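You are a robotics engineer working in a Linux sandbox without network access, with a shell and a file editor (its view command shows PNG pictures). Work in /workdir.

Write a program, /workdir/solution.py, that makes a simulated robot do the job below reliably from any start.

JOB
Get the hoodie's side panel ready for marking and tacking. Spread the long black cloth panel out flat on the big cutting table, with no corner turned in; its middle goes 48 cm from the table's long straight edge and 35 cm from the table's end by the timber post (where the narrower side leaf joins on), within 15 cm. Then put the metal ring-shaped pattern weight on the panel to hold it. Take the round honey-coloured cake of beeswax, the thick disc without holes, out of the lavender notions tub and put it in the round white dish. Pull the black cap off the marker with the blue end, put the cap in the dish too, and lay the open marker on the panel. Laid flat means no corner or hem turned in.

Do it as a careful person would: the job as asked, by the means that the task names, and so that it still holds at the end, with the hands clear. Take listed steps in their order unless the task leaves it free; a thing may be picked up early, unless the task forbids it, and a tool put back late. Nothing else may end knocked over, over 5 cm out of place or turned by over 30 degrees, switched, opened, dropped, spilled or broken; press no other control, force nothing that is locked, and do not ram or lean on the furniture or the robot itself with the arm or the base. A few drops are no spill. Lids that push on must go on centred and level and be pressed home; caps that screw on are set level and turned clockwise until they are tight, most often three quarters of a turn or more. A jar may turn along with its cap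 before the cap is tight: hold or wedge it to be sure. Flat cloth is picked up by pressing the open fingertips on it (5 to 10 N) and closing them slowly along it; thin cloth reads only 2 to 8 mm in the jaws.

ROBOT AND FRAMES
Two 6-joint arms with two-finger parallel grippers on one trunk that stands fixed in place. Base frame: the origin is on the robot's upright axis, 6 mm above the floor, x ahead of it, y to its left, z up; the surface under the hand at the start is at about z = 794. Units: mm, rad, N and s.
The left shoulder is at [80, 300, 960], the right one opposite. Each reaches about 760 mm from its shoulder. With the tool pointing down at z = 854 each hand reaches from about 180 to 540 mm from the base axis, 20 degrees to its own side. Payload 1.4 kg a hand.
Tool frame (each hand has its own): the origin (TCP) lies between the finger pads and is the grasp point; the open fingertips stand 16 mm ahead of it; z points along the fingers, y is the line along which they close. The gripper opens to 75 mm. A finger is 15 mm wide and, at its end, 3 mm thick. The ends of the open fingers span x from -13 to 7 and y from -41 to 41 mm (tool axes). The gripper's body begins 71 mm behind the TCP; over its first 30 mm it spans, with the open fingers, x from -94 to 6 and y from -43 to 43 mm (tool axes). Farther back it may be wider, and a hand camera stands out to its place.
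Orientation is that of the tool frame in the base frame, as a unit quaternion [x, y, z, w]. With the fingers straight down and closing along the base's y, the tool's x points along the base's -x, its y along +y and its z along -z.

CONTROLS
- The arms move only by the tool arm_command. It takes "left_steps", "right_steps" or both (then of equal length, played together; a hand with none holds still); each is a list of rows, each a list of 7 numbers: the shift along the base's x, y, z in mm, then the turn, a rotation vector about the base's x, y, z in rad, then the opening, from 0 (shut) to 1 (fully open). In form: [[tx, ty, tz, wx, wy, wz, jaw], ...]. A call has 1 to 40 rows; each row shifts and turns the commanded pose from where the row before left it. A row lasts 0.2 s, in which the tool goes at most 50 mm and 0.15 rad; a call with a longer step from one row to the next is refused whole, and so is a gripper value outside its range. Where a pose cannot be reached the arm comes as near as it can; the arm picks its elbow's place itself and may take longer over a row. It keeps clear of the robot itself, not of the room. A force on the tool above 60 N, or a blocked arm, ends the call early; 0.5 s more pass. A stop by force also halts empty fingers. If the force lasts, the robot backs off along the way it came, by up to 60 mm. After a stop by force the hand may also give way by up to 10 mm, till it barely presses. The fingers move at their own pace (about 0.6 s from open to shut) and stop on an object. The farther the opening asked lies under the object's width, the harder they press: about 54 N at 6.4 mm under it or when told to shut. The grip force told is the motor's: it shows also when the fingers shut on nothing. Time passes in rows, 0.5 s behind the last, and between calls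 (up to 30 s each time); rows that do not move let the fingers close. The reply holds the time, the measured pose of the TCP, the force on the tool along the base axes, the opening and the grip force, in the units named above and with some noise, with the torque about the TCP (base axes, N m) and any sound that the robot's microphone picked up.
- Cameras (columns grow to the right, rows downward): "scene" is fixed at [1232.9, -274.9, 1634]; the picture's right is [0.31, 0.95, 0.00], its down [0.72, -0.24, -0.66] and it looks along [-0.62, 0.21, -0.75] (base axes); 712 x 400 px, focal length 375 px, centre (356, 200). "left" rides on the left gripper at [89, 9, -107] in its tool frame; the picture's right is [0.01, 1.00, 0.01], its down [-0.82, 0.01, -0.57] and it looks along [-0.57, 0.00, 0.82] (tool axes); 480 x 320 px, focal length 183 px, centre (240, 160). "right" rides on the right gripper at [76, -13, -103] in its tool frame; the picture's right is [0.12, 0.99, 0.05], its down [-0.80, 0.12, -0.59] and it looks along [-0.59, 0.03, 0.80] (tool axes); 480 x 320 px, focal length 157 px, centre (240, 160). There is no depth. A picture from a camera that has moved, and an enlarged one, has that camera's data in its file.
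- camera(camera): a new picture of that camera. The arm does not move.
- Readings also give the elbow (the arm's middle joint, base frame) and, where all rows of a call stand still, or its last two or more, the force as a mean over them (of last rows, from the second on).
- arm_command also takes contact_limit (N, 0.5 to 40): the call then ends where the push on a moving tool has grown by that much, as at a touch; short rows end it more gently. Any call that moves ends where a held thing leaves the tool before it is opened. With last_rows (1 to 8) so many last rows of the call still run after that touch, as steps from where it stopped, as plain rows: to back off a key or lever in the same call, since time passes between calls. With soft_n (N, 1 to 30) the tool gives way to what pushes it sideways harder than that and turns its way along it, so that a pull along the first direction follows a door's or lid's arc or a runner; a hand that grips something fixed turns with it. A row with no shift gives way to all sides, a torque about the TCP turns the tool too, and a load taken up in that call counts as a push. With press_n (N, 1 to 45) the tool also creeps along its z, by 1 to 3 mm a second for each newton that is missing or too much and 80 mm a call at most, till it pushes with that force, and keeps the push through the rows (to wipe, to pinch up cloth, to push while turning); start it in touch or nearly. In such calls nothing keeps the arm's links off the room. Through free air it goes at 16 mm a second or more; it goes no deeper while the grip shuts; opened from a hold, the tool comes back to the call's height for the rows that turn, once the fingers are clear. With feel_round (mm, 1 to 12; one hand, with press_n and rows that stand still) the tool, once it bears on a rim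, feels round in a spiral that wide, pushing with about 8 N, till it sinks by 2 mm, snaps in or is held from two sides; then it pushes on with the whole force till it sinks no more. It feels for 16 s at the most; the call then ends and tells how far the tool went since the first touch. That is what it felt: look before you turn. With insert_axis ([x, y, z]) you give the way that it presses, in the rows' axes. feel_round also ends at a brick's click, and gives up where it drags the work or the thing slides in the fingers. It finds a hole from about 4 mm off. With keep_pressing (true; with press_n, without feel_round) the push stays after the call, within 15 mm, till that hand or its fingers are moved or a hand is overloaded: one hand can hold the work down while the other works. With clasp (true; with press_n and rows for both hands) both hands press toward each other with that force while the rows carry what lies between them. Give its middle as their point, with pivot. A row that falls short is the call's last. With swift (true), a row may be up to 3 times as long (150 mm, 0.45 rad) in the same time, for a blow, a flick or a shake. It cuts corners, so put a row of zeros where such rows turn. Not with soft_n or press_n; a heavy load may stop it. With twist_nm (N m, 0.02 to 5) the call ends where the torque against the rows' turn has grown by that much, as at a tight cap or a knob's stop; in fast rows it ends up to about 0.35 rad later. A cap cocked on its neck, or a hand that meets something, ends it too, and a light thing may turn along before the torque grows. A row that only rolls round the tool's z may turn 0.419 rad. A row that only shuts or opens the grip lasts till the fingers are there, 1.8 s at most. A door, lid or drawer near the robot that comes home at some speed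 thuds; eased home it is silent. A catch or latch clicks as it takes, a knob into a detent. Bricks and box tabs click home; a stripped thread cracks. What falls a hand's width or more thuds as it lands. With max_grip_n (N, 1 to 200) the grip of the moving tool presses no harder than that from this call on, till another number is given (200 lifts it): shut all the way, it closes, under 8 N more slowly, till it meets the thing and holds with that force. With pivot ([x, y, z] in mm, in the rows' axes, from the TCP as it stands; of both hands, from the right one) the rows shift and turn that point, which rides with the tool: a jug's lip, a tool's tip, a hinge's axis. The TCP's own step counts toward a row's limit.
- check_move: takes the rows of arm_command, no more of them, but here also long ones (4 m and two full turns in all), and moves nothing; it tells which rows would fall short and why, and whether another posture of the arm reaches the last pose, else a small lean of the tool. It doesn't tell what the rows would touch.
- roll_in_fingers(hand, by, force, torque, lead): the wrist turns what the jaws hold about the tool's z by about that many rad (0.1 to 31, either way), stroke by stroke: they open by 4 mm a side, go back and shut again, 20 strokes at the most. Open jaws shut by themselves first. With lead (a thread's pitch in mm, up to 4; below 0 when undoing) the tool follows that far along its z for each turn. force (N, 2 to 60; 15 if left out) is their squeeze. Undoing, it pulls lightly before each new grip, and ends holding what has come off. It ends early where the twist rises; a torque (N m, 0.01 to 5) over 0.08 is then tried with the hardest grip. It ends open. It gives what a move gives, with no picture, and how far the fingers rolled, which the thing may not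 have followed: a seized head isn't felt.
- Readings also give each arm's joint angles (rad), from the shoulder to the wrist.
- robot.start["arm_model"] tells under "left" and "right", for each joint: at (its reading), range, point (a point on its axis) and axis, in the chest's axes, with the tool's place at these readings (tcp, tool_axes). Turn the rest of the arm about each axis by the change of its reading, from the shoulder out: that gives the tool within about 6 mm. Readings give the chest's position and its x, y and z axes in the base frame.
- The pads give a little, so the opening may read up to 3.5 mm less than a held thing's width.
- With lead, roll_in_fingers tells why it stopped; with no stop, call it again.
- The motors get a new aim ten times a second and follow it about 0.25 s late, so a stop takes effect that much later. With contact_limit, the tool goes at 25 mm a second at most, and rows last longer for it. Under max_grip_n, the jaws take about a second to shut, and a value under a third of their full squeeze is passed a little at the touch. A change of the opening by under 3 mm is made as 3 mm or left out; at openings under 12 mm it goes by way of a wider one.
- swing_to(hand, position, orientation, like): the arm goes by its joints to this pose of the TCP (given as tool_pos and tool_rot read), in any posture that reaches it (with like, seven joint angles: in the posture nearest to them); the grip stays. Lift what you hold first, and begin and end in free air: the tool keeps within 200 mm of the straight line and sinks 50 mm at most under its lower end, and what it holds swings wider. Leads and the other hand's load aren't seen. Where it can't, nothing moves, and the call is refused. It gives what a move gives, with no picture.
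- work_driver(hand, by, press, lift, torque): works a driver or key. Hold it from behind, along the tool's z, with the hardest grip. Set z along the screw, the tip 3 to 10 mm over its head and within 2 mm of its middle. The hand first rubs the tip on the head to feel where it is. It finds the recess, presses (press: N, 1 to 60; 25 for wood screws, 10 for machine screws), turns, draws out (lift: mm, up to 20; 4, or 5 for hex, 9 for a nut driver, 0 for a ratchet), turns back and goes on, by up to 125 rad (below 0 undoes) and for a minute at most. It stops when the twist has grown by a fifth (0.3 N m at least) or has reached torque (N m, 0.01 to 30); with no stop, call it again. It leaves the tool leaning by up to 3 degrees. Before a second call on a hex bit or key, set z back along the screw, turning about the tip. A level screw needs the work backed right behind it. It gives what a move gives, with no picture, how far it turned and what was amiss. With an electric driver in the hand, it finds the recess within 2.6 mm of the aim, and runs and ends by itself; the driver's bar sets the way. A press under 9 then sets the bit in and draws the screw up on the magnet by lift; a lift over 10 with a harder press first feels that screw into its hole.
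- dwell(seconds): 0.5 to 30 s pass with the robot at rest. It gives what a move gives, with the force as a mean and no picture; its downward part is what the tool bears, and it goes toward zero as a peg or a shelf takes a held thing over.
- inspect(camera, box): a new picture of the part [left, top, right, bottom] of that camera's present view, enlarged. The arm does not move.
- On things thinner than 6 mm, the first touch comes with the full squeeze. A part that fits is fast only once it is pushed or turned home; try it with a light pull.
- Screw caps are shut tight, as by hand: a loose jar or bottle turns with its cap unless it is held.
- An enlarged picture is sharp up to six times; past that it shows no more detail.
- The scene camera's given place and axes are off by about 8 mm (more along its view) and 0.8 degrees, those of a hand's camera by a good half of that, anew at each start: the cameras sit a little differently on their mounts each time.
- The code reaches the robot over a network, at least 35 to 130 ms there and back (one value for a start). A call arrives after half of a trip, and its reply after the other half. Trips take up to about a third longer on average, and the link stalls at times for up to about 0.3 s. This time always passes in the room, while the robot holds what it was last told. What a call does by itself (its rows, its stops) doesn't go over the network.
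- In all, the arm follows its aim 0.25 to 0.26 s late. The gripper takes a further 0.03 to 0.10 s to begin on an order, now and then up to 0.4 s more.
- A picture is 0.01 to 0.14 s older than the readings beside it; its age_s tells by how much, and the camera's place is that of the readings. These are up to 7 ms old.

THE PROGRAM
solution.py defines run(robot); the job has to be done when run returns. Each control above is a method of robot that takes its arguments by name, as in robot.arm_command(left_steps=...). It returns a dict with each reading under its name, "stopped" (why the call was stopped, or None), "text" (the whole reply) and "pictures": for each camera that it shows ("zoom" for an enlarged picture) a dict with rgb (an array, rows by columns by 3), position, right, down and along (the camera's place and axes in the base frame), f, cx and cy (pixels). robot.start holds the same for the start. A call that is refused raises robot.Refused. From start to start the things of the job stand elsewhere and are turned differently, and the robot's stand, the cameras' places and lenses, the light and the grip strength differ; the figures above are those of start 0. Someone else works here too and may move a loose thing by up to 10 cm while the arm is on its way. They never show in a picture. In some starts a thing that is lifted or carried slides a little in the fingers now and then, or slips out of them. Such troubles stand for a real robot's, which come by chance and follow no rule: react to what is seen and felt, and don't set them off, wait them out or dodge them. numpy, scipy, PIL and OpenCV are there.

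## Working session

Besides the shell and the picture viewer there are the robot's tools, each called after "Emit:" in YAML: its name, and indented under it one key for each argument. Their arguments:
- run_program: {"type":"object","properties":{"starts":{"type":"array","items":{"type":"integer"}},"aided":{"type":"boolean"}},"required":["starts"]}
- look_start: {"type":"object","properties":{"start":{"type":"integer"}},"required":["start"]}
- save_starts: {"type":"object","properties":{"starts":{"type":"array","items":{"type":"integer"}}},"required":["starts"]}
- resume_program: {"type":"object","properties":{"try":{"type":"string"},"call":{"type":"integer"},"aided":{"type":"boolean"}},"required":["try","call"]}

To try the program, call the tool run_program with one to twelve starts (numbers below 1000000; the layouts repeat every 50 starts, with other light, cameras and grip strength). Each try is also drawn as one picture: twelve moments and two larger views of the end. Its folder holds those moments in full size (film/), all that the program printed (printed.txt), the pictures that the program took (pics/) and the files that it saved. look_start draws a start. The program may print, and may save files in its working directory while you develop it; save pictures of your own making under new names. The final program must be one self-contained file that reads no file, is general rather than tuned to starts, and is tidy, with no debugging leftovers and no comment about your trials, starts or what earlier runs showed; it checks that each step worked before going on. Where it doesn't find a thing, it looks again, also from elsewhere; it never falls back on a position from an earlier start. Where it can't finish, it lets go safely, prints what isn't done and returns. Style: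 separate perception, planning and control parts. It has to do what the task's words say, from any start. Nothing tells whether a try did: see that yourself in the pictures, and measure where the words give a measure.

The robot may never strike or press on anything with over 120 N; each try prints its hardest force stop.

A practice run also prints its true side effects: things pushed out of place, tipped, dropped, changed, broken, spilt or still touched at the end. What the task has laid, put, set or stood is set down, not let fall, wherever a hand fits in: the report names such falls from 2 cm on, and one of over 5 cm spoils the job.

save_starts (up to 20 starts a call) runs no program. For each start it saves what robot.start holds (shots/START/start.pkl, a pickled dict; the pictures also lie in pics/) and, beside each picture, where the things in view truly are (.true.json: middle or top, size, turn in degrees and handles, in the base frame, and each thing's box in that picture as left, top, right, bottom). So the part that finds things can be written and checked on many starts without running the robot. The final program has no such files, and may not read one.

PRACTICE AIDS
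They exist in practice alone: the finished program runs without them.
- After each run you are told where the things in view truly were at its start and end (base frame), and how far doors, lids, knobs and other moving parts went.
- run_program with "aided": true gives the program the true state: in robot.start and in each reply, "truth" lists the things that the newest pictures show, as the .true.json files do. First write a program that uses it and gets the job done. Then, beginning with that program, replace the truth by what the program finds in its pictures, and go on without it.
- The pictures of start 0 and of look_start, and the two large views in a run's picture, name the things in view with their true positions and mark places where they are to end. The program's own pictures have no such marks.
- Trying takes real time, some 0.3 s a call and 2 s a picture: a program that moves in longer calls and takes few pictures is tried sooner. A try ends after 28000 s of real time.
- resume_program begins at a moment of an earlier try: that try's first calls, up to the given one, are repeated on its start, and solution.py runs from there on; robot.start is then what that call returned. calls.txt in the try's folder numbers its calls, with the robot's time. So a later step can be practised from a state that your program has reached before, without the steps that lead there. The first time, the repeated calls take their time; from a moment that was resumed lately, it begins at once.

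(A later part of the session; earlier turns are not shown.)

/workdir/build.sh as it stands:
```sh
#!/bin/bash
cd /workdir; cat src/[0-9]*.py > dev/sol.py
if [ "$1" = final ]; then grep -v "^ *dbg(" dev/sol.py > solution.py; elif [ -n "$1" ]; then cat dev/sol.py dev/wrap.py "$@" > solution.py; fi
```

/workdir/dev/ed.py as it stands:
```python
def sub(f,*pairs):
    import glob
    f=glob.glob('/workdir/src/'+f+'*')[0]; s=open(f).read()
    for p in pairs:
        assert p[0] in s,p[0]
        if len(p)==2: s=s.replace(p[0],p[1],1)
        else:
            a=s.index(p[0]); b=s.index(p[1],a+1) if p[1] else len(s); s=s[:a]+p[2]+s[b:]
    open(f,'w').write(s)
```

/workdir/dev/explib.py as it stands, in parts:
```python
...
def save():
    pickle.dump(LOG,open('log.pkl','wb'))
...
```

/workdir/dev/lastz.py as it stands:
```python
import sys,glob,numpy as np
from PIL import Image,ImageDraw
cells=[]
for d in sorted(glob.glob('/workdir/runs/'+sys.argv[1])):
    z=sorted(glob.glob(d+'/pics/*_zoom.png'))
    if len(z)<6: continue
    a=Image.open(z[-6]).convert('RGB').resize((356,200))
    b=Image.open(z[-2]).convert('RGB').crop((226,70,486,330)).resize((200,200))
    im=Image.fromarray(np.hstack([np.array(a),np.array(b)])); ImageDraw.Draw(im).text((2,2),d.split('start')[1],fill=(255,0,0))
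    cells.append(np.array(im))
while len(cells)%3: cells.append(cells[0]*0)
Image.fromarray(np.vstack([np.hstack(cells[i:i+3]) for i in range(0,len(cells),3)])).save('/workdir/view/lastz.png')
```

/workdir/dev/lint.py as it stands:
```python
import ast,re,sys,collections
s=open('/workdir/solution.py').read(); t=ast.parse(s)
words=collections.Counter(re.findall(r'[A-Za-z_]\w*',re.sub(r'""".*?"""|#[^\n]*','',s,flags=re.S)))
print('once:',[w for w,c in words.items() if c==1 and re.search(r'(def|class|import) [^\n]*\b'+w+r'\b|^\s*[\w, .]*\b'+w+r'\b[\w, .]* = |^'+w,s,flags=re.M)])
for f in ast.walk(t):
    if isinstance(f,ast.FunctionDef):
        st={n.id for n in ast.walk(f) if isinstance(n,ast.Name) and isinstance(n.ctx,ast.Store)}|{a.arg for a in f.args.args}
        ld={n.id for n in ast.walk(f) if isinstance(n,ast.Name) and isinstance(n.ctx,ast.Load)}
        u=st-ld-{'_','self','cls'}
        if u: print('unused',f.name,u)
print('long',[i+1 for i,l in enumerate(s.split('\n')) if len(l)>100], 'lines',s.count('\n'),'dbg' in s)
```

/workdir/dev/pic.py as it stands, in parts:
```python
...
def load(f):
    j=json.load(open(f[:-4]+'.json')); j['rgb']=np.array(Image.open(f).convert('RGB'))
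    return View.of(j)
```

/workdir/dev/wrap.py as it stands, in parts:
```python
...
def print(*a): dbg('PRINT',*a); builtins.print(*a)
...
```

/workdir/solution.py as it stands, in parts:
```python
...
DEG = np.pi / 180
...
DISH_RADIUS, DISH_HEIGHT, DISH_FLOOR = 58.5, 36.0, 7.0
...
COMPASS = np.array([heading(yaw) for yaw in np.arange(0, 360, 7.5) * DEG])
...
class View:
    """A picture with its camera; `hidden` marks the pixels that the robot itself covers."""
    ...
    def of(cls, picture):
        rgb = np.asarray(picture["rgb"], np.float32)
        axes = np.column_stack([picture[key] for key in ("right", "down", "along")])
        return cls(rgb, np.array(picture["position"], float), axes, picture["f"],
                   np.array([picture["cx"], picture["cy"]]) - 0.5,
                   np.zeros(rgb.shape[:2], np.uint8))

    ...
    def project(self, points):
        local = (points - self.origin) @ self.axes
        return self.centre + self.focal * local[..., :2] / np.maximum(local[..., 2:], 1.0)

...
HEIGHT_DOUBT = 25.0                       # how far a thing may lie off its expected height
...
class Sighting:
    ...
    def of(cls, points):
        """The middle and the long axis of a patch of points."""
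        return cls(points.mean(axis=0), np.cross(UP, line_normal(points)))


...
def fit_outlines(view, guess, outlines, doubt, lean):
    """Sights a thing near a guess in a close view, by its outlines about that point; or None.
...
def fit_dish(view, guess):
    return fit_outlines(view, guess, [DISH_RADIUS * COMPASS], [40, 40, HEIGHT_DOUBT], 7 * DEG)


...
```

View /workdir/runs/046_start33/pics/122_right.png

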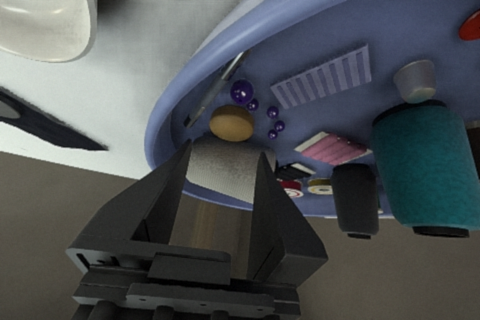

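```bash
cd /workdir && cat > dev/t_fd.py <<'E'
import sys, json, numpy as np, cv2
sys.path.insert(0,'.')
from PIL import Image
import solution as S
np.set_printoptions(precision=1, suppress=True)
p='runs/046_start33/pics/145_right'
d=json.load(open(p+'.json')); print(d.keys())
d['rgb']=np.array(Image.open(p+'.png').convert('RGB'))
v=S.View.of(d)
g=np.array([444.8,-91.2,830.])
im=cv2.resize(d['rgb'],None,fx=2,fy=2)
for doubt,c in ((25,(255,0,0)),(12.5,(0,255,0))):
    s=S.fit_outlines(v,g,[S.DISH_RADIUS*S.COMPASS],[40,40,doubt],7*S.DEG)
    print(doubt, s and (s.pos-g, s.up))
    if s:
        o=S.DISH_RADIUS*S.COMPASS; o=o-(o@s.up/s.up[2])[:,None]*S.UP
        for q in (2*v.project(s.pos+o)).round().astype(int): cv2.circle(im,tuple(q),1,c,-1)
Image.fromarray(im).save('view/fd.png')
E
python3 dev/t_fd.py
```

```text
dict_keys(['position', 'right', 'down', 'along', 'f', 'cx', 'cy', 'age_s'])
25 (array([ 11. , -21.5, -25. ]), array([-0.1, -0. ,  1. ]))
12.5 (array([-13.8, -19.2,  -1.5]), array([-0., -0.,  1.]))
```

View /workdir/view/fd.png

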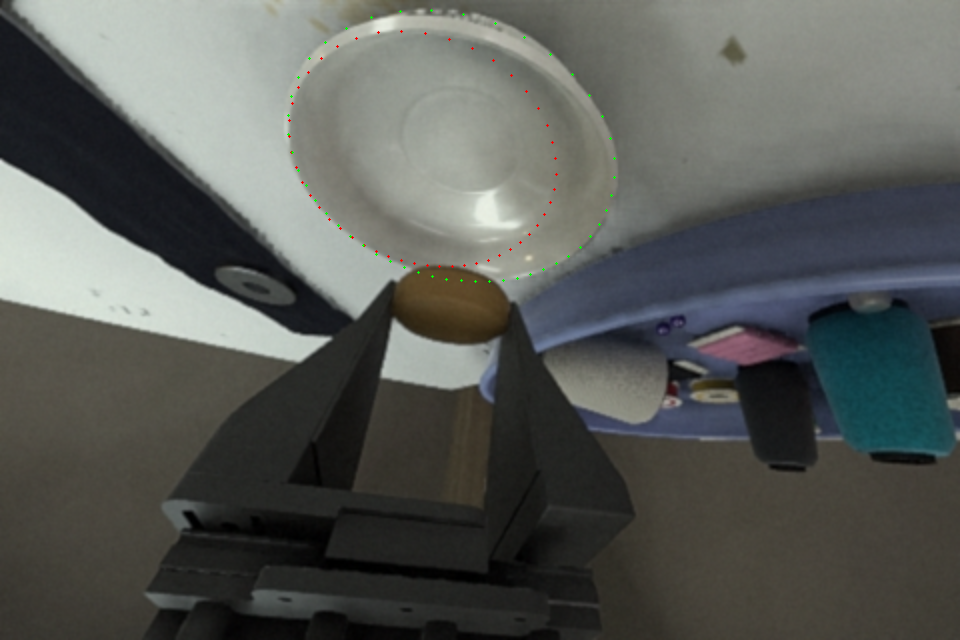

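```bash
cd /workdir && python3 - <<'E'
import sys; sys.path.insert(0,'dev')
from ed import sub
sub('30',('''def fit_dish(view, guess):
    return fit_outlines(view, guess, [DISH_RADIUS * COMPASS], [40, 40, HEIGHT_DOUBT], 7 * DEG)
''','''def fit_dish(view, guess):
    """The dish's rim near a guess. A fit at the very limit of height is sought again closer by."""
    for doubt in (HEIGHT_DOUBT, HEIGHT_DOUBT / 2):
        dish = fit_outlines(view, guess, [DISH_RADIUS * COMPASS], [40, 40, doubt], 7 * DEG)
        if not dish or abs(dish.pos[2] - guess[2]) < doubt - 1:
            return dish
    return None
'''))
E
./build.sh final && python3 dev/lint.py; grep -n "def fit_dish" -A9 solution.py; python3 -c "import solution"; wc -l solution.py
```

```text
once: ['numpy', 'Exception', 'an', 'run']
long [] lines 2117 False
753:def fit_dish(view, guess):
754-    """The dish's rim near a guess. A fit at the very limit of height is sought again closer by."""
755-    for doubt in (HEIGHT_DOUBT, HEIGHT_DOUBT / 2):
756-        dish = fit_outlines(view, guess, [DISH_RADIUS * COMPASS], [40, 40, doubt], 7 * DEG)
757-        if not dish or abs(dish.pos[2] - guess[2]) < doubt - 1:
758-            return dish
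759-    return None
760-
761-
762-def find_in_dish(view, dish, mask_of):
2117 solution.py
```

Emit:
run_program:
  starts: [40,41,42,43,44,45,46,47,48,49]

```text
start 40: the program ran to its end; ended at 294 s after 216 calls; force stops 0; side effects: none; picture: runs/047_start40/film.png
truly, at the start (base frame, mm): black side panel middle [474.0, -515.0, 806.0], its own corners [[304.0, -457.0, 806.0], [304.0, -569.0, 806.0], [641.0, -565.0, 806.0], [641.0, -453.0, 806.0]], 100% lying open; left end of the cutting table top [711.0, -265.0, 804.0], turned -88.0 degrees; pattern weight middle [494.0, -312.0, 808.0], turned 174.0 degrees; cake of beeswax middle [433.0, -35.0, 816.0], turned -96.0 degrees; sorting dish top [417.0, -174.0, 811.0], turned -105.0 degrees; fabric marker middle [317.0, -392.0, 812.0], turned -82.0 degrees; spool of thread middle [407.0, 190.0, 833.0], turned -97.0 degrees; spool of thread middle [467.0, 200.0, 833.0], turned -97.0 degrees; sorting dish middle [417.0, -174.0, 822.0], turned -105.0 degrees; spool of thread middle [390.0, 153.0, 833.0], turned -97.0 degrees; thread cone middle [454.0, 154.0, 853.0], turned -97.0 degrees; spool of thread middle [340.0, 151.0, 833.0], turned -97.0 degrees; marker cap middle [263.0, -398.0, 812.0], turned -82.0 degrees; reel of ribbon middle [521.0, 174.0, 815.0], turned -97.0 degrees; thread cone middle [356.0, 95.0, 853.0], turned -97.0 degrees; card of bias binding middle [421.0, 85.0, 813.0], turned -89.0 degrees
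truly, at the end (base frame, mm): black side panel middle [656.0, -334.0, 806.0], its own corners [[496.0, -412.0, 806.0], [575.0, -492.0, 806.0], [809.0, -250.0, 806.0], [729.0, -172.0, 806.0]], 100% lying open; left end of the cutting table top [711.0, -265.0, 804.0], turned -88.0 degrees; pattern weight middle [670.0, -316.0, 811.0], turned 165.0 degrees; cake of beeswax middle [428.0, -183.0, 819.0], turned -103.0 degrees; sorting dish top [417.0, -177.0, 811.0], turned -110.0 degrees; fabric marker middle [597.0, -390.0, 814.0], turned -15.0 degrees; spool of thread middle [408.0, 191.0, 833.0], turned -97.0 degrees; spool of thread middle [341.0, 152.0, 833.0], turned -97.0 degrees; spool of thread middle [467.0, 201.0, 833.0], turned -97.0 degrees; spool of thread middle [390.0, 154.0, 833.0], turned -97.0 degrees; thread cone middle [454.0, 156.0, 853.0], turned -97.0 degrees; thread cone middle [356.0, 96.0, 853.0], turned -97.0 degrees

start 41: the program ran to its end; ended at 390 s after 282 calls; force stops 0; side effects: none; picture: runs/047_start41/film.png
truly, at the start (base frame, mm): black side panel middle [501.0, -444.0, 802.0], its own corners [[337.0, -372.0, 802.0], [327.0, -483.0, 802.0], [664.0, -509.0, 802.0], [673.0, -397.0, 802.0]], 100% lying open; left end of the cutting table top [759.0, -216.0, 801.0], turned -93.0 degrees; pattern weight middle [360.0, -172.0, 805.0], turned 132.0 degrees; cake of beeswax middle [502.0, 33.0, 813.0], turned -97.0 degrees; sorting dish top [462.0, -113.0, 808.0], turned -78.0 degrees; fabric marker middle [355.0, -307.0, 808.0], turned -77.0 degrees; spool of thread middle [440.0, 251.0, 830.0], turned -87.0 degrees; spool of thread middle [429.0, 211.0, 830.0], turned -87.0 degrees;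 spool of thread middle [380.0, 201.0, 830.0], turned -87.0 degrees; spool of thread middle [497.0, 270.0, 830.0], turned -87.0 degrees; marker cap middle [301.0, -318.0, 808.0], turned -77.0 degrees; thread cone middle [491.0, 223.0, 850.0], turned -87.0 degrees; thread cone middle [405.0, 149.0, 850.0], turned -87.0 degrees; reel of ribbon middle [555.0, 253.0, 812.0], turned -87.0 degrees; card of bias binding middle [471.0, 149.0, 810.0], turned -79.0 degrees; spare button middle [349.0, 124.0, 806.0], turned -87.0 degrees
truly, at the end (base frame, mm): black side panel middle [675.0, -212.0, 802.0], its own corners [[501.0, -252.0, 802.0], [560.0, -348.0, 802.0], [844.0, -165.0, 802.0], [783.0, -71.0, 802.0]], 100% lying open; left end of the cutting table top [759.0, -216.0, 801.0], turned -93.0 degrees; pattern weight middle [672.0, -193.0, 807.0], turned 118.0 degrees; cake of beeswax middle [478.0, -122.0, 817.0], turned -102.0 degrees; sorting dish top [469.0, -110.0, 808.0], turned -77.0 degrees; fabric marker middle [571.0, -250.0, 811.0], turned -30.0 degrees; spool of thread middle [440.0, 251.0, 830.0], turned -87.0 degrees; spool of thread middle [380.0, 201.0, 830.0], turned -87.0 degrees; spool of thread middle [497.0, 271.0, 830.0], turned -87.0 degrees; spool of thread middle [429.0, 211.0, 830.0], turned -87.0 degrees; thread cone middle [491.0, 223.0, 850.0], turned -87.0 degrees; thread cone middle [405.0, 149.0, 850.0], turned -87.0 degrees; spare button middle [349.0, 124.0, 806.0], turned -87.0 degrees; reel of ribbon middle [555.0, 253.0, 812.0], turned -87.0 degrees; card of bias binding middle [471.0, 149.0, 810.0], turned -79.0 degrees; thimble middle [385.0, 100.0, 815.0], turned -87.0 degrees
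truly, parts that move: top left chest drawer slides from 0 (shut) to 323 (open) mm: 0 at the start, 0 to 0 on the way, 0 at the end
pulling the cap off: the left hand is held back

start 42: the program ran to its end; ended at 297 s after 206 calls; force stops 0; side effects: none; picture: runs/047_start42/film.png
truly, at the start (base frame, mm): black side panel middle [440.0, -462.0, 795.0], its own corners [[280.0, -379.0, 795.0], [263.0, -490.0, 795.0], [597.0, -537.0, 795.0], [614.0, -427.0, 795.0]], 100% lying open; left end of the cutting table top [712.0, -251.0, 793.0], turned -97.0 degrees; pattern weight middle [419.0, -284.0, 797.0], turned -54.0 degrees; cake of beeswax middle [460.0, 33.0, 805.0], turned -138.0 degrees; sorting dish top [447.0, -133.0, 800.0], turned -85.0 degrees; fabric marker middle [293.0, -322.0, 801.0], turned -107.0 degrees; big purple bead middle [415.0, 38.0, 806.0], turned -109.0 degrees; spare button middle [345.0, 141.0, 798.0], turned -79.0 degrees; thimble middle [375.0, 138.0, 808.0], turned -109.0 degrees; ribbed plastic tag middle [397.0, 88.0, 799.0], turned -134.0 degrees; marker cap middle [242.0, -304.0, 801.0], turned -107.0 degrees; sorting dish middle [447.0, -133.0, 811.0], turned -85.0 degrees; chalk pencil middle [427.0, 15.0, 803.0], turned 73.0 degrees; thread cone middle [412.0, 177.0, 842.0], turned -109.0 degrees; spare button middle [351.0, 174.0, 799.0], turned -109.0 degrees; thread cone middle [515.0, 46.0, 829.0], turned 27.0 degrees
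truly, at the end (base frame, mm): black side panel middle [663.0, -311.0, 795.0], its own corners [[484.0, -317.0, 795.0], [523.0, -422.0, 795.0], [837.0, -298.0, 795.0], [797.0, -194.0, 795.0]], 100% lying open; left end of the cutting table top [712.0, -251.0, 793.0], turned -97.0 degrees; pattern weight middle [687.0, -284.0, 800.0], turned -57.0 degrees; cake of beeswax middle [465.0, -136.0, 808.0], turned -127.0 degrees; sorting dish top [453.0, -137.0, 800.0], turned -85.0 degrees; fabric marker middle [581.0, -321.0, 804.0], turned -51.0 degrees; spool of thread middle [482.0, 258.0, 822.0], turned -109.0 degrees; spool of thread middle [457.0, 226.0, 822.0], turned -109.0 degrees; thread cone middle [412.0, 177.0, 842.0], turned -109.0 degrees; spool of thread middle [543.0, 256.0, 822.0], turned -109.0 degrees; thread cone middle [520.0, 214.0, 842.0], turned -109.0 degrees; thimble middle [375.0, 139.0, 808.0], turned -109.0 degrees; card of bias binding middle [473.0, 153.0, 803.0], turned -101.0 degrees

start 43: the program ran to its end; ended at 315 s after 231 calls; force stops 0; side effects: none; picture: runs/047_start43/film.png
truly, at the start (base frame, mm): black side panel middle [494.0, -515.0, 799.0], its own corners [[330.0, -442.0, 799.0], [320.0, -554.0, 799.0], [656.0, -580.0, 799.0], [666.0, -468.0, 799.0]], 100% lying open; left end of the cutting table top [752.0, -287.0, 797.0], turned -93.0 degrees; pattern weight middle [316.0, -172.0, 801.0], turned 158.0 degrees; cake of beeswax middle [473.0, -4.0, 809.0], turned 127.0 degrees; sorting dish top [469.0, -189.0, 804.0], turned -105.0 degrees; fabric marker middle [352.0, -382.0, 805.0], turned -78.0 degrees; spare button middle [359.0, 105.0, 803.0], turned -79.0 degrees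; sorting dish middle [469.0, -189.0, 816.0], turned -105.0 degrees; thimble middle [390.0, 102.0, 812.0], turned -109.0 degrees; spare button middle [366.0, 138.0, 803.0], turned -109.0 degrees; thread cone middle [427.0, 140.0, 846.0], turned -109.0 degrees; ribbed plastic tag middle [411.0, 52.0, 803.0], turned -134.0 degrees; big purple bead middle [429.0, 2.0, 810.0], turned -109.0 degrees; marker cap middle [299.0, -393.0, 805.0], turned -78.0 degrees; spool of thread middle [423.0, 197.0, 826.0], turned -109.0 degrees; chalk pencil middle [440.0, -22.0, 807.0], turned 73.0 degrees
truly, at the end (base frame, mm): black side panel middle [641.0, -299.0, 799.0], its own corners [[469.0, -344.0, 799.0], [532.0, -437.0, 799.0], [808.0, -250.0, 799.0], [746.0, -156.0, 799.0]], 100% lying open; left end of the cutting table top [752.0, -287.0, 797.0], turned -93.0 degrees; pattern weight middle [638.0, -290.0, 804.0], turned 163.0 degrees; cake of beeswax middle [484.0, -198.0, 812.0], turned 134.0 degrees; sorting dish top [479.0, -194.0, 804.0], turned -104.0 degrees; fabric marker middle [562.0, -350.0, 808.0], turned -88.0 degrees; spool of thread middle [424.0, 198.0, 826.0], turned -109.0 degrees; spool of thread middle [498.0, 222.0, 826.0], turned -109.0 degrees; spool of thread middle [473.0, 189.0, 826.0], turned -109.0 degrees; spare button middle [366.0, 139.0, 803.0], turned -109.0 degrees; thread cone middle [427.0, 141.0, 846.0], turned -109.0 degrees; spare button middle [360.0, 107.0, 803.0], turned -79.0 degrees; spool of thread middle [558.0, 219.0, 826.0], turned -109.0 degrees; thread cone middle [535.0, 177.0, 846.0], turned -110.0 degrees
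truly, parts that move: top left chest drawer slides from 0 (shut) to 323 (open) mm: 0 at the start, 0 to 0 on the way, 0 at the end

start 44: the program ran to its end; ended at 301 s after 204 calls; force stops 0; side effects: none; picture: runs/047_start44/film.png
truly, at the start (base frame, mm): black side panel middle [428.0, -550.0, 810.0], its own corners [[270.0, -467.0, 809.0], [252.0, -578.0, 809.0], [586.0, -627.0, 809.0], [603.0, -516.0, 809.0]], 100% lying open; left end of the cutting table top [702.0, -341.0, 808.0], turned -97.0 degrees; pattern weight middle [347.0, -336.0, 812.0], turned 145.0 degrees; cake of beeswax middle [471.0, -80.0, 820.0], turned -138.0 degrees; sorting dish top [428.0, -209.0, 815.0], turned -84.0 degrees; fabric marker middle [289.0, -409.0, 816.0], turned -94.0 degrees; sorting dish middle [428.0, -209.0, 826.0], turned -84.0 degrees; spool of thread middle [464.0, 146.0, 837.0], turned -101.0 degrees; spool of thread middle [394.0, 112.0, 837.0], turned -101.0 degrees; spool of thread middle [524.0, 151.0, 837.0], turned -101.0 degrees; spool of thread middle [443.0, 110.0, 837.0], turned -101.0 degrees; marker cap middle [234.0, -404.0, 816.0], turned -94.0 degrees; chalk pencil middle [441.0, -102.0, 817.0], turned 81.0 degrees; thread cone middle [507.0, 107.0, 857.0], turned -101.0 degrees; big purple bead middle [426.0, -80.0, 820.0], turned -101.0 degrees; thread cone middle [405.0, 56.0, 857.0], turned -101.0 degrees
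truly, at the end (base frame, mm): black side panel middle [622.0, -330.0, 810.0], its own corners [[444.0, -340.0, 809.0], [486.0, -444.0, 809.0], [796.0, -316.0, 809.0], [755.0, -212.0, 809.0]], 100% lying open; left end of the cutting table top [702.0, -341.0, 808.0], turned -97.0 degrees; pattern weight middle [657.0, -329.0, 815.0], turned 165.0 degrees; cake of beeswax middle [477.0, -203.0, 823.0], turned -166.0 degrees; sorting dish top [467.0, -197.0, 815.0], turned -94.0 degrees; fabric marker middle [589.0, -356.0, 818.0], turned -35.0 degrees; spool of thread middle [394.0, 116.0, 837.0], turned -101.0 degrees; spool of thread middle [443.0, 114.0, 837.0], turned -101.0 degrees; spool of thread middle [524.0, 156.0, 837.0], turned -101.0 degrees

start 45: the program ran to its end; ended at 331 s after 230 calls; force stops 0; side effects: none; picture: runs/047_start45/film.png
truly, at the start (base frame, mm): black side panel middle [494.0, -484.0, 807.0], its own corners [[335.0, -401.0, 807.0], [318.0, -512.0, 807.0], [652.0, -560.0, 807.0], [669.0, -449.0, 807.0]], 100% lying open; left end of the cutting table top [767.0, -274.0, 806.0], turned -97.0 degrees; pattern weight middle [338.0, -217.0, 809.0], turned -25.0 degrees; cake of beeswax middle [524.0, 10.0, 817.0], turned 169.0 degrees; sorting dish top [503.0, -154.0, 812.0], turned -107.0 degrees; fabric marker middle [344.0, -347.0, 813.0], turned -97.0 degrees; spool of thread middle [446.0, 202.0, 834.0], turned -101.0 degrees; marker cap middle [290.0, -339.0, 813.0], turned -97.0 degrees; spool of thread middle [516.0, 236.0, 834.0], turned -101.0 degrees; spool of thread middle [496.0, 200.0, 834.0], turned -101.0 degrees; thread cone middle [457.0, 146.0, 854.0], turned -101.0 degrees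; spare button middle [397.0, 135.0, 811.0], turned -101.0 degrees; sorting dish middle [503.0, -154.0, 824.0], turned -107.0 degrees; thread cone middle [559.0, 197.0, 854.0], turned -101.0 degrees; spool of thread middle [576.0, 241.0, 834.0], turned -101.0 degrees; thimble middle [426.0, 103.0, 820.0], turned -101.0 degrees
truly, at the end (base frame, mm): black side panel middle [663.0, -241.0, 807.0], its own corners [[494.0, -293.0, 807.0], [558.0, -385.0, 807.0], [828.0, -183.0, 807.0], [761.0, -93.0, 807.0]], 100% lying open; left end of the cutting table top [767.0, -274.0, 806.0], turned -97.0 degrees; pattern weight middle [673.0, -236.0, 812.0], turned -18.0 degrees; cake of beeswax middle [507.0, -152.0, 820.0], turned -132.0 degrees; sorting dish top [501.0, -159.0, 812.0], turned -108.0 degrees; fabric marker middle [609.0, -289.0, 816.0], turned -23.0 degrees; spool of thread middle [446.0, 202.0, 834.0], turned -101.0 degrees; spool of thread middle [516.0, 235.0, 834.0], turned -101.0 degrees; spool of thread middle [496.0, 200.0, 834.0], turned -101.0 degrees; thread cone middle [457.0, 145.0, 854.0], turned -101.0 degrees; spare button middle [397.0, 135.0, 811.0], turned -101.0 degrees; spool of thread middle [576.0, 241.0, 834.0], turned -101.0 degrees; thread cone middle [559.0, 196.0, 854.0], turned -101.0 degrees; spare button middle [396.0, 102.0, 811.0], turned -71.0 degrees

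start 46: the program ran to its end; ended at 315 s after 230 calls; force stops 0; side effects: none; picture: runs/047_start46/film.png
truly, at the start (base frame, mm): black side panel middle [508.0, -501.0, 811.0], its own corners [[348.0, -420.0, 810.0], [332.0, -531.0, 810.0], [666.0, -575.0, 810.0], [682.0, -464.0, 810.0]], 100% lying open; left end of the cutting table top [778.0, -288.0, 809.0], turned -96.0 degrees; pattern weight middle [372.0, -284.0, 813.0], turned -125.0 degrees; cake of beeswax middle [541.0, -22.0, 821.0], turned -166.0 degrees; sorting dish top [504.0, -154.0, 816.0], turned -82.0 degrees; fabric marker middle [356.0, -356.0, 817.0], turned -88.0 degrees; marker cap middle [301.0, -357.0, 817.0], turned -88.0 degrees; spool of thread middle [450.0, 165.0, 838.0], turned -98.0 degrees; spool of thread middle [518.0, 203.0, 838.0], turned -98.0 degrees; spool of thread middle [500.0, 166.0, 838.0], turned -98.0 degrees; sorting dish middle [504.0, -154.0, 827.0], turned -82.0 degrees; thread cone middle [465.0, 109.0, 858.0], turned -98.0 degrees; spool of thread middle [578.0, 212.0, 838.0], turned -98.0 degrees; thread cone middle [563.0, 167.0, 858.0], turned -98.0 degrees; spare button middle [406.0, 95.0, 815.0], turned -98.0 degrees; thimble middle [437.0, 65.0, 823.0], turned -98.0 degrees
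truly, at the end (base frame, mm): black side panel middle [677.0, -317.0, 811.0], its own corners [[499.0, -323.0, 811.0], [538.0, -428.0, 810.0], [851.0, -303.0, 810.0], [810.0, -199.0, 810.0]], 100% lying open; left end of the cutting table top [778.0, -288.0, 809.0], turned -96.0 degrees; pattern weight middle [688.0, -302.0, 816.0], turned -70.0 degrees; cake of beeswax middle [512.0, -161.0, 824.0], turned -127.0 degrees; sorting dish top [508.0, -150.0, 816.0], turned -83.0 degrees; fabric marker middle [598.0, -342.0, 819.0], turned -40.0 degrees; spool of thread middle [450.0, 165.0, 838.0], turned -98.0 degrees; spool of thread middle [518.0, 203.0, 838.0], turned -98.0 degrees; spool of thread middle [500.0, 166.0, 838.0], turned -98.0 degrees

start 47: the program ran to its end; ended at 310 s after 226 calls; force stops 0; side effects: none; picture: runs/047_start47/film.png
truly, at the start (base frame, mm): black side panel middle [439.0, -380.0, 810.0], its own corners [[279.0, -298.0, 810.0], [263.0, -408.0, 810.0], [597.0, -455.0, 810.0], [613.0, -345.0, 810.0]], 100% lying open; left end of the cutting table top [711.0, -169.0, 808.0], turned -97.0 degrees; pattern weight middle [432.0, -159.0, 812.0], turned 100.0 degrees; cake of beeswax middle [519.0, 104.0, 820.0], turned 15.0 degrees; sorting dish top [430.0, -51.0, 815.0], turned -116.0 degrees; fabric marker middle [302.0, -240.0, 816.0], turned -88.0 degrees; spool of thread middle [417.0, 306.0, 837.0], turned -77.0 degrees; spool of thread middle [413.0, 265.0, 837.0], turned -77.0 degrees; spool of thread middle [368.0, 246.0, 837.0], turned -77.0 degrees; thread cone middle [473.0, 288.0, 857.0], turned -77.0 degrees; spool of thread middle [470.0, 336.0, 837.0], turned -77.0 degrees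; thread cone middle [401.0, 199.0, 857.0], turned -77.0 degrees; card of bias binding middle [466.0, 212.0, 818.0], turned -69.0 degrees; reel of ribbon middle [530.0, 329.0, 819.0], turned -77.0 degrees; notions tub middle [506.0, 212.0, 834.0], turned -77.0 degrees; spare button middle [351.0, 165.0, 814.0], turned -77.0 degrees
truly, at the end (base frame, mm): black side panel middle [626.0, -206.0, 810.0], its own corners [[447.0, -200.0, 810.0], [479.0, -307.0, 810.0], [801.0, -205.0, 810.0], [766.0, -99.0, 810.0]], 100% lying open; left end of the cutting table top [711.0, -169.0, 808.0], turned -97.0 degrees; pattern weight middle [652.0, -201.0, 815.0], turned 46.0 degrees; cake of beeswax middle [444.0, -60.0, 826.0], turned 17.0 degrees; sorting dish top [432.0, -51.0, 815.0], turned -118.0 degrees; fabric marker middle [567.0, -231.0, 819.0], turned -39.0 degrees; spool of thread middle [417.0, 306.0, 837.0], turned -77.0 degrees; spool of thread middle [470.0, 336.0, 837.0], turned -77.0 degrees; spool of thread middle [368.0, 246.0, 837.0], turned -77.0 degrees; spool of thread middle [414.0, 265.0, 837.0], turned -77.0 degrees; thread cone middle [473.0, 288.0, 857.0], turned -77.0 degrees; thread cone middle [402.0, 199.0, 857.0], turned -77.0 degrees; reel of ribbon middle [530.0, 330.0, 819.0], turned -77.0 degrees; spare button middle [351.0, 165.0, 814.0], turned -77.0 degrees; card of bias binding middle [467.0, 212.0, 818.0], turned -69.0 degrees; thimble middle [391.0, 148.0, 823.0], turned -77.0 degrees
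weighting the panel: the ring weight slipped out of the fingers

start 48: the program ran to its end; ended at 325 s after 232 calls; force stops 0; side effects: none; picture: runs/047_start48/film.png
truly, at the start (base frame, mm): black side panel middle [460.0, -314.0, 810.0], its own corners [[299.0, -235.0, 810.0], [285.0, -346.0, 810.0], [619.0, -386.0, 810.0], [634.0, -275.0, 810.0]], 100% lying open; left end of the cutting table top [727.0, -97.0, 809.0], turned -95.0 degrees; pattern weight middle [297.0, -32.0, 813.0], turned 164.0 degrees; cake of beeswax middle [491.0, 174.0, 821.0], turned -129.0 degrees; sorting dish top [441.0, 28.0, 816.0], turned -104.0 degrees; fabric marker middle [314.0, -179.0, 817.0], turned -107.0 degrees; thread cone middle [408.0, 300.0, 858.0], turned -94.0 degrees; spool of thread middle [390.0, 354.0, 838.0], turned -94.0 degrees; thimble middle [383.0, 253.0, 823.0], turned -94.0 degrees; spool of thread middle [439.0, 359.0, 838.0], turned -94.0 degrees; spare button middle [350.0, 282.0, 814.0], turned -94.0 degrees; spare button middle [352.0, 248.0, 814.0], turned -64.0 degrees; card of bias binding middle [474.0, 292.0, 818.0], turned -86.0 degrees; ribbed plastic tag middle [417.0, 211.0, 815.0], turned -119.0 degrees; spool of thread middle [455.0, 397.0, 838.0], turned -94.0 degrees; thread cone middle [503.0, 363.0, 858.0], turned -94.0 degrees
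truly, at the end (base frame, mm): black side panel middle [638.0, -108.0, 810.0], its own corners [[470.0, -170.0, 810.0], [539.0, -257.0, 810.0], [799.0, -42.0, 810.0], [728.0, 44.0, 810.0]], 100% lying open; left end of the cutting table top [727.0, -97.0, 809.0], turned -95.0 degrees; pattern weight middle [616.0, -125.0, 816.0], turned 172.0 degrees; cake of beeswax middle [453.0, 20.0, 824.0], turned 170.0 degrees; sorting dish top [443.0, 27.0, 816.0], turned -104.0 degrees; fabric marker middle [557.0, -164.0, 819.0], turned -13.0 degrees; spool of thread middle [390.0, 354.0, 838.0], turned -94.0 degrees; spool of thread middle [455.0, 397.0, 838.0], turned -94.0 degrees; spool of thread middle [439.0, 359.0, 838.0], turned -94.0 degrees; thread cone middle [408.0, 300.0, 858.0], turned -94.0 degrees; spare button middle [353.0, 249.0, 814.0], turned -64.0 degrees; thread cone middle [503.0, 363.0, 858.0], turned -94.0 degrees; thimble middle [383.0, 254.0, 823.0], turned -94.0 degrees; spool of thread middle [514.0, 410.0, 838.0], turned -94.0 degrees; card of bias binding middle [474.0, 292.0, 818.0], turned -86.0 degrees; ribbed plastic tag middle [417.0, 211.0, 815.0], turned -119.0 degrees

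start 49: the program ran to its end; ended at 306 s after 212 calls; force stops 0; side effects: none; picture: runs/047_start49/film.png
truly, at the start (base frame, mm): black side panel middle [422.0, -444.0, 799.0], its own corners [[261.0, -365.0, 799.0], [247.0, -476.0, 799.0], [582.0, -515.0, 799.0], [596.0, -404.0, 799.0]], 100% lying open; left end of the cutting table top [689.0, -226.0, 797.0], turned -95.0 degrees; pattern weight middle [332.0, -238.0, 801.0], turned -173.0 degrees; cake of beeswax middle [426.0, 33.0, 809.0], turned 67.0 degrees; sorting dish top [409.0, -121.0, 804.0], turned -101.0 degrees; fabric marker middle [285.0, -308.0, 805.0], turned -102.0 degrees; spool of thread middle [352.0, 227.0, 826.0], turned -102.0 degrees; thread cone middle [362.0, 170.0, 846.0], turned -102.0 degrees; spool of thread middle [401.0, 224.0, 826.0], turned -102.0 degrees; spool of thread middle [422.0, 259.0, 826.0], turned -102.0 degrees; marker cap middle [232.0, -295.0, 805.0], turned -102.0 degrees; thread cone middle [465.0, 219.0, 846.0], turned -102.0 degrees; sorting dish middle [409.0, -121.0, 816.0], turned -101.0 degrees; spare button middle [301.0, 161.0, 803.0], turned -102.0 degrees; spool of thread middle [483.0, 263.0, 826.0], turned -102.0 degrees; thimble middle [330.0, 128.0, 812.0], turned -102.0 degrees
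truly, at the end (base frame, mm): black side panel middle [626.0, -246.0, 799.0], its own corners [[450.0, -257.0, 799.0], [491.0, -361.0, 799.0], [799.0, -228.0, 799.0], [756.0, -125.0, 799.0]], 100% lying open; left end of the cutting table top [689.0, -226.0, 797.0], turned -95.0 degrees; pattern weight middle [641.0, -238.0, 804.0], turned 132.0 degrees; cake of beeswax middle [425.0, -127.0, 812.0], turned 80.0 degrees; sorting dish top [421.0, -121.0, 804.0], turned -100.0 degrees; fabric marker middle [531.0, -290.0, 808.0], turned -93.0 degrees; spool of thread middle [352.0, 228.0, 826.0], turned -102.0 degrees; spool of thread middle [423.0, 261.0, 826.0], turned -102.0 degrees; spool of thread middle [402.0, 225.0, 826.0], turned -102.0 degrees; thread cone middle [362.0, 172.0, 846.0], turned -102.0 degrees; spool of thread middle [483.0, 265.0, 826.0], turned -102.0 degrees; thread cone middle [465.0, 221.0, 846.0], turned -102.0 degrees; thimble middle [331.0, 130.0, 812.0], turned -102.0 degrees; card of bias binding middle [426.0, 155.0, 807.0], turned -95.0 degrees; reel of ribbon middle [535.0, 233.0, 808.0], turned -103.0 degrees; notions tub middle [462.0, 138.0, 823.0], turned -103.0 degrees
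```

```bash
cd /workdir && python3 dev/lastz.py '047*'; for d in runs/047*; do echo "$d: $(cat $d/printed.txt)"; done; python3 - <<'E'
import numpy as np
D={40:((656,-334),(711,-265),(417,-174),(417,-177)),41:((675,-212),(759,-216),(462,-113),(469,-110)),42:((663,-311),(712,-251),(447,-133),(453,-137)),43:((641,-299),(752,-287),(469,-189),(479,-194)),44:((622,-330),(702,-341),(428,-209),(467,-197)),45:((663,-241),(767,-274),(503,-154),(501,-159)),46:((677,-317),(778,-288),(504,-154),(508,-150)),47:((626,-206),(711,-169),(430,-51),(432,-51)),48:((638,-108),(727,-97),(441,28),(443,27)),49:((626,-246),(689,-226),(409,-121),(421,-121))}
for k,(a,b,c,d) in D.items(): print(k,'panel miss',round(np.hypot(*np.subtract(a,b))),'dish moved',round(np.hypot(*np.subtract(c,d))))
E
```

```text
runs/047_start40: 
runs/047_start41: pulling the cap off: the left hand is held back
runs/047_start42: 
runs/047_start43: 
runs/047_start44: 
runs/047_start45: 
runs/047_start46: 
runs/047_start47: weighting the panel: the ring weight slipped out of the fingers
runs/047_start48: 
runs/047_start49: 
40 panel miss 88 dish moved 3
41 panel miss 84 dish moved 8
42 panel miss 77 dish moved 7
43 panel miss 112 dish moved 11
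44 panel miss 81 dish moved 41
45 panel miss 109 dish moved 5
46 panel miss 105 dish moved 6
47 panel miss 93 dish moved 2
48 panel miss 90 dish moved 2
49 panel miss 66 dish moved 12
```

View /workdir/view/lastz.png

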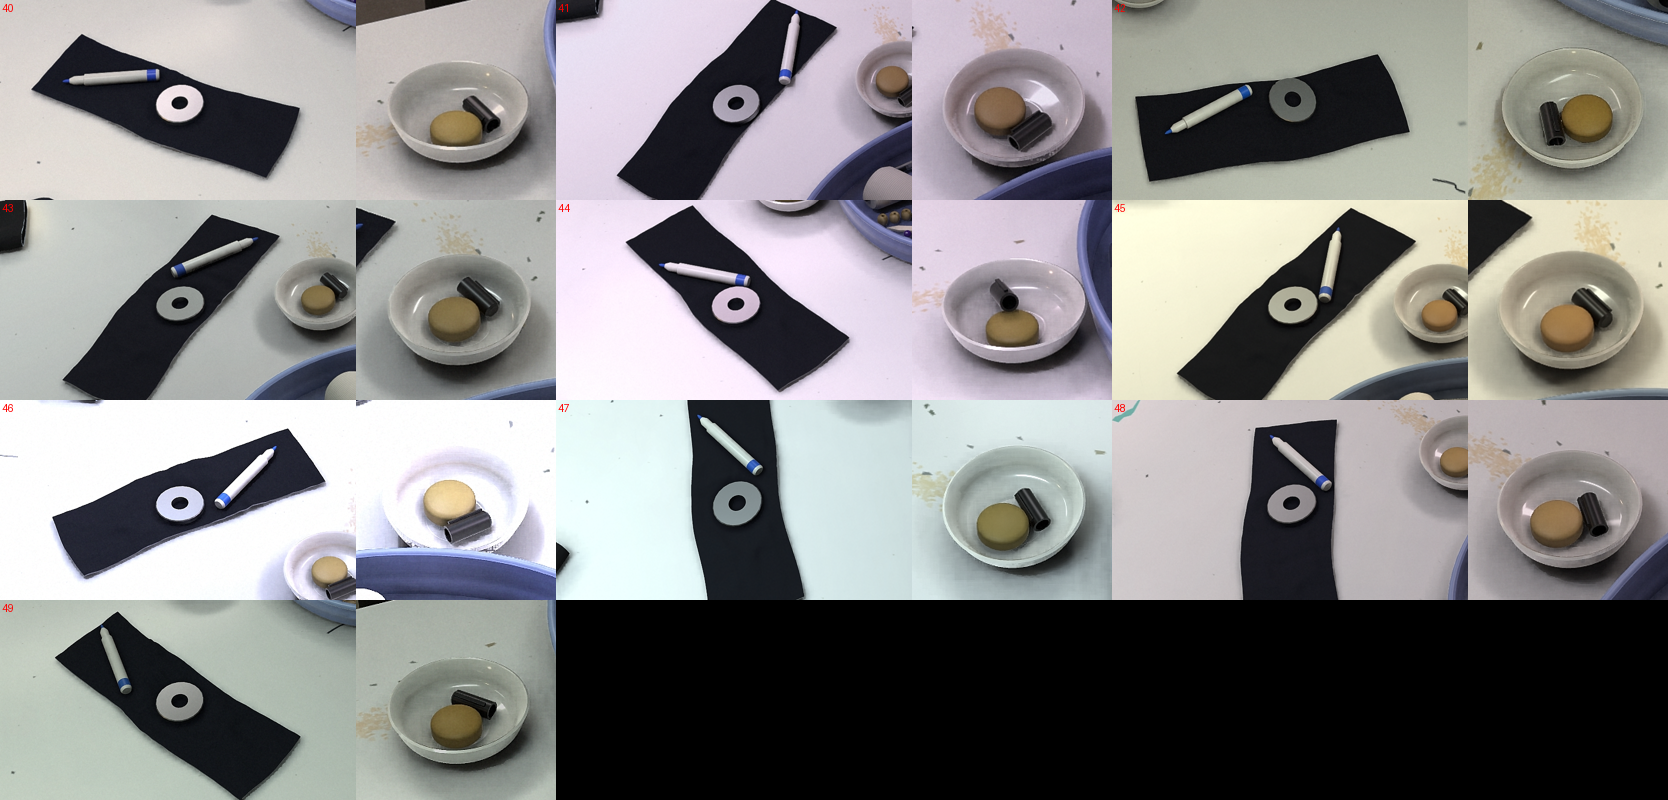

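```bash
cd /workdir && ls runs/047_start44/pics | grep png | tr '\n' ' '; echo; ls runs/047_start41/pics | grep png | tr '\n' ' '; echo; ls runs/047_start44; cat dev/pics.py; cat dev/mont.py; grep -n "held back" -B22 -A4 src/50_control.py
```

```text
000_left.png 000_right.png 000_scene.png 006_scene.png 007_scene.png 008_scene.png 009_scene.png 011_left.png 015_right.png 018_right.png 019_scene.png 021_scene.png 022_scene.png 023_scene.png 024_scene.png 025_zoom.png 026_zoom.png 027_zoom.png 028_scene.png 031_scene.png 045_scene.png 046_scene.png 047_zoom.png 050_right.png 052_right.png 054_right.png 069_scene.png 084_zoom.png 085_scene.png 086_zoom.png 088_left.png 092_right.png 095_right.png 117_right.png 119_right.png 142_right.png 152_zoom.png 153_zoom.png 154_zoom.png 157_right.png 159_right.png 178_left.png 180_left.png 182_left.png 199_left.png 209_zoom.png 210_zoom.png 212_scene.png 223_zoom.png 224_scene.png 225_scene.png 226_zoom.png 227_scene.png 228_zoom.png 229_zoom.png 230_zoom.png 231_zoom.png 232_zoom.png 233_scene.png 
000_left.png 000_right.png 000_scene.png 006_scene.png 007_scene.png 008_scene.png 009_scene.png 011_left.png 015_right.png 018_right.png 019_scene.png 021_scene.png 022_scene.png 023_scene.png 024_scene.png 025_zoom.png 026_zoom.png 027_zoom.png 028_scene.png 031_scene.png 047_scene.png 048_zoom.png 049_zoom.png 050_zoom.png 051_scene.png 054_scene.png 072_scene.png 073_scene.png 074_zoom.png 077_right.png 079_right.png 081_right.png 096_scene.png 111_zoom.png 112_scene.png 113_zoom.png 115_right.png 118_right.png 138_right.png 140_right.png 164_right.png 178_zoom.png 179_zoom.png 180_zoom.png 182_right.png 184_right.png 203_left.png 205_left.png 207_left.png 235_zoom.png 237_right.png 239_right.png 257_left.png 259_left.png 261_left.png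 279_left.png 291_zoom.png 292_zoom.png 294_scene.png 305_zoom.png 306_scene.png 307_scene.png 308_zoom.png 309_scene.png 310_zoom.png 311_zoom.png 312_zoom.png 313_zoom.png 314_zoom.png 315_scene.png 
calls.txt
film
film.png
pics
printed.txt
solution.py
import sys,glob,cv2
sys.path.insert(0,'/workdir/dev')
from mont import mont
# usage: pics.py out cols width files...
out,cols,w=sys.argv[1],int(sys.argv[2]),int(sys.argv[3])
ims=[cv2.imread(f) for f in sys.argv[4:]]
ims=[cv2.resize(i,(w,int(i.shape[0]*w/i.shape[1])),interpolation=cv2.INTER_AREA) for i in ims]
cv2.imwrite(out,mont(ims,cols,[(f.split('/')[1][-7:]+' '+f.split('/')[-1][:-4]) for f in sys.argv[4:]]))
import cv2, numpy as np
def mont(ims, cols, labels=None):
    h=max(i.shape[0] for i in ims); w=max(i.shape[1] for i in ims)
    rows=(len(ims)+cols-1)//cols
    out=np.zeros((rows*h,cols*w,3),np.uint8)
    for k,i in enumerate(ims):
        i=i.copy()
        if i.ndim==2: i=cv2.cvtColor(i,cv2.COLOR_GRAY2BGR)
        if labels is not None: cv2.putText(i,str(labels[k]),(4,18),0,0.6,(0,255,255),2)
        out[k//cols*h:k//cols*h+i.shape[0],k%cols*w:k%cols*w+i.shape[1]]=i
    return out
63-
64-    def rows(self, poses):
65-        """The rows of a command that takes the aim through these poses."""
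66-        return [np.r_[b.pos - a.pos, turn_of(b.rot @ a.rot.T), self.jaw / MAX_OPENING].tolist()
67-                for a, b in itertools.pairwise([self.aim, *poses])]
68-
69-    def play(self, poses, **options):
70-        self.rig.play({self: poses}, **options)
71-
72-    def line(self, pose, pace=30.0):
73-        """Takes the aim straight to a pose, or as near as the arm reaches."""
74-        if self.chain.solve(pose, 0.02) is None:
75-            pose = self.chain.within_reach(pose)
76-        self.play(pose and self.aim.line_to(pose, pace))
77-
78-    def move(self, pose, pace=12.0):
79-        """A straight move that ends in this pose itself, by aiming off as much as the arm sags."""
80-        now, aim = self.pose, self.aim
81-        self.line(Pose(aim.pos + pose.pos - now.pos, pose.rot @ now.rot.T @ aim.rot), pace)
82-
83-    def settle(self, pose, tolerance=2.0):
84-        for _ in range(4):
85:            need(norm(self.pose.pos - self.aim.pos) < 35, f"the {self.name} hand is held back")
86-            self.move(pose)
87-            if norm(self.pose.pos - pose.pos) < tolerance:
88-                return
89-
```

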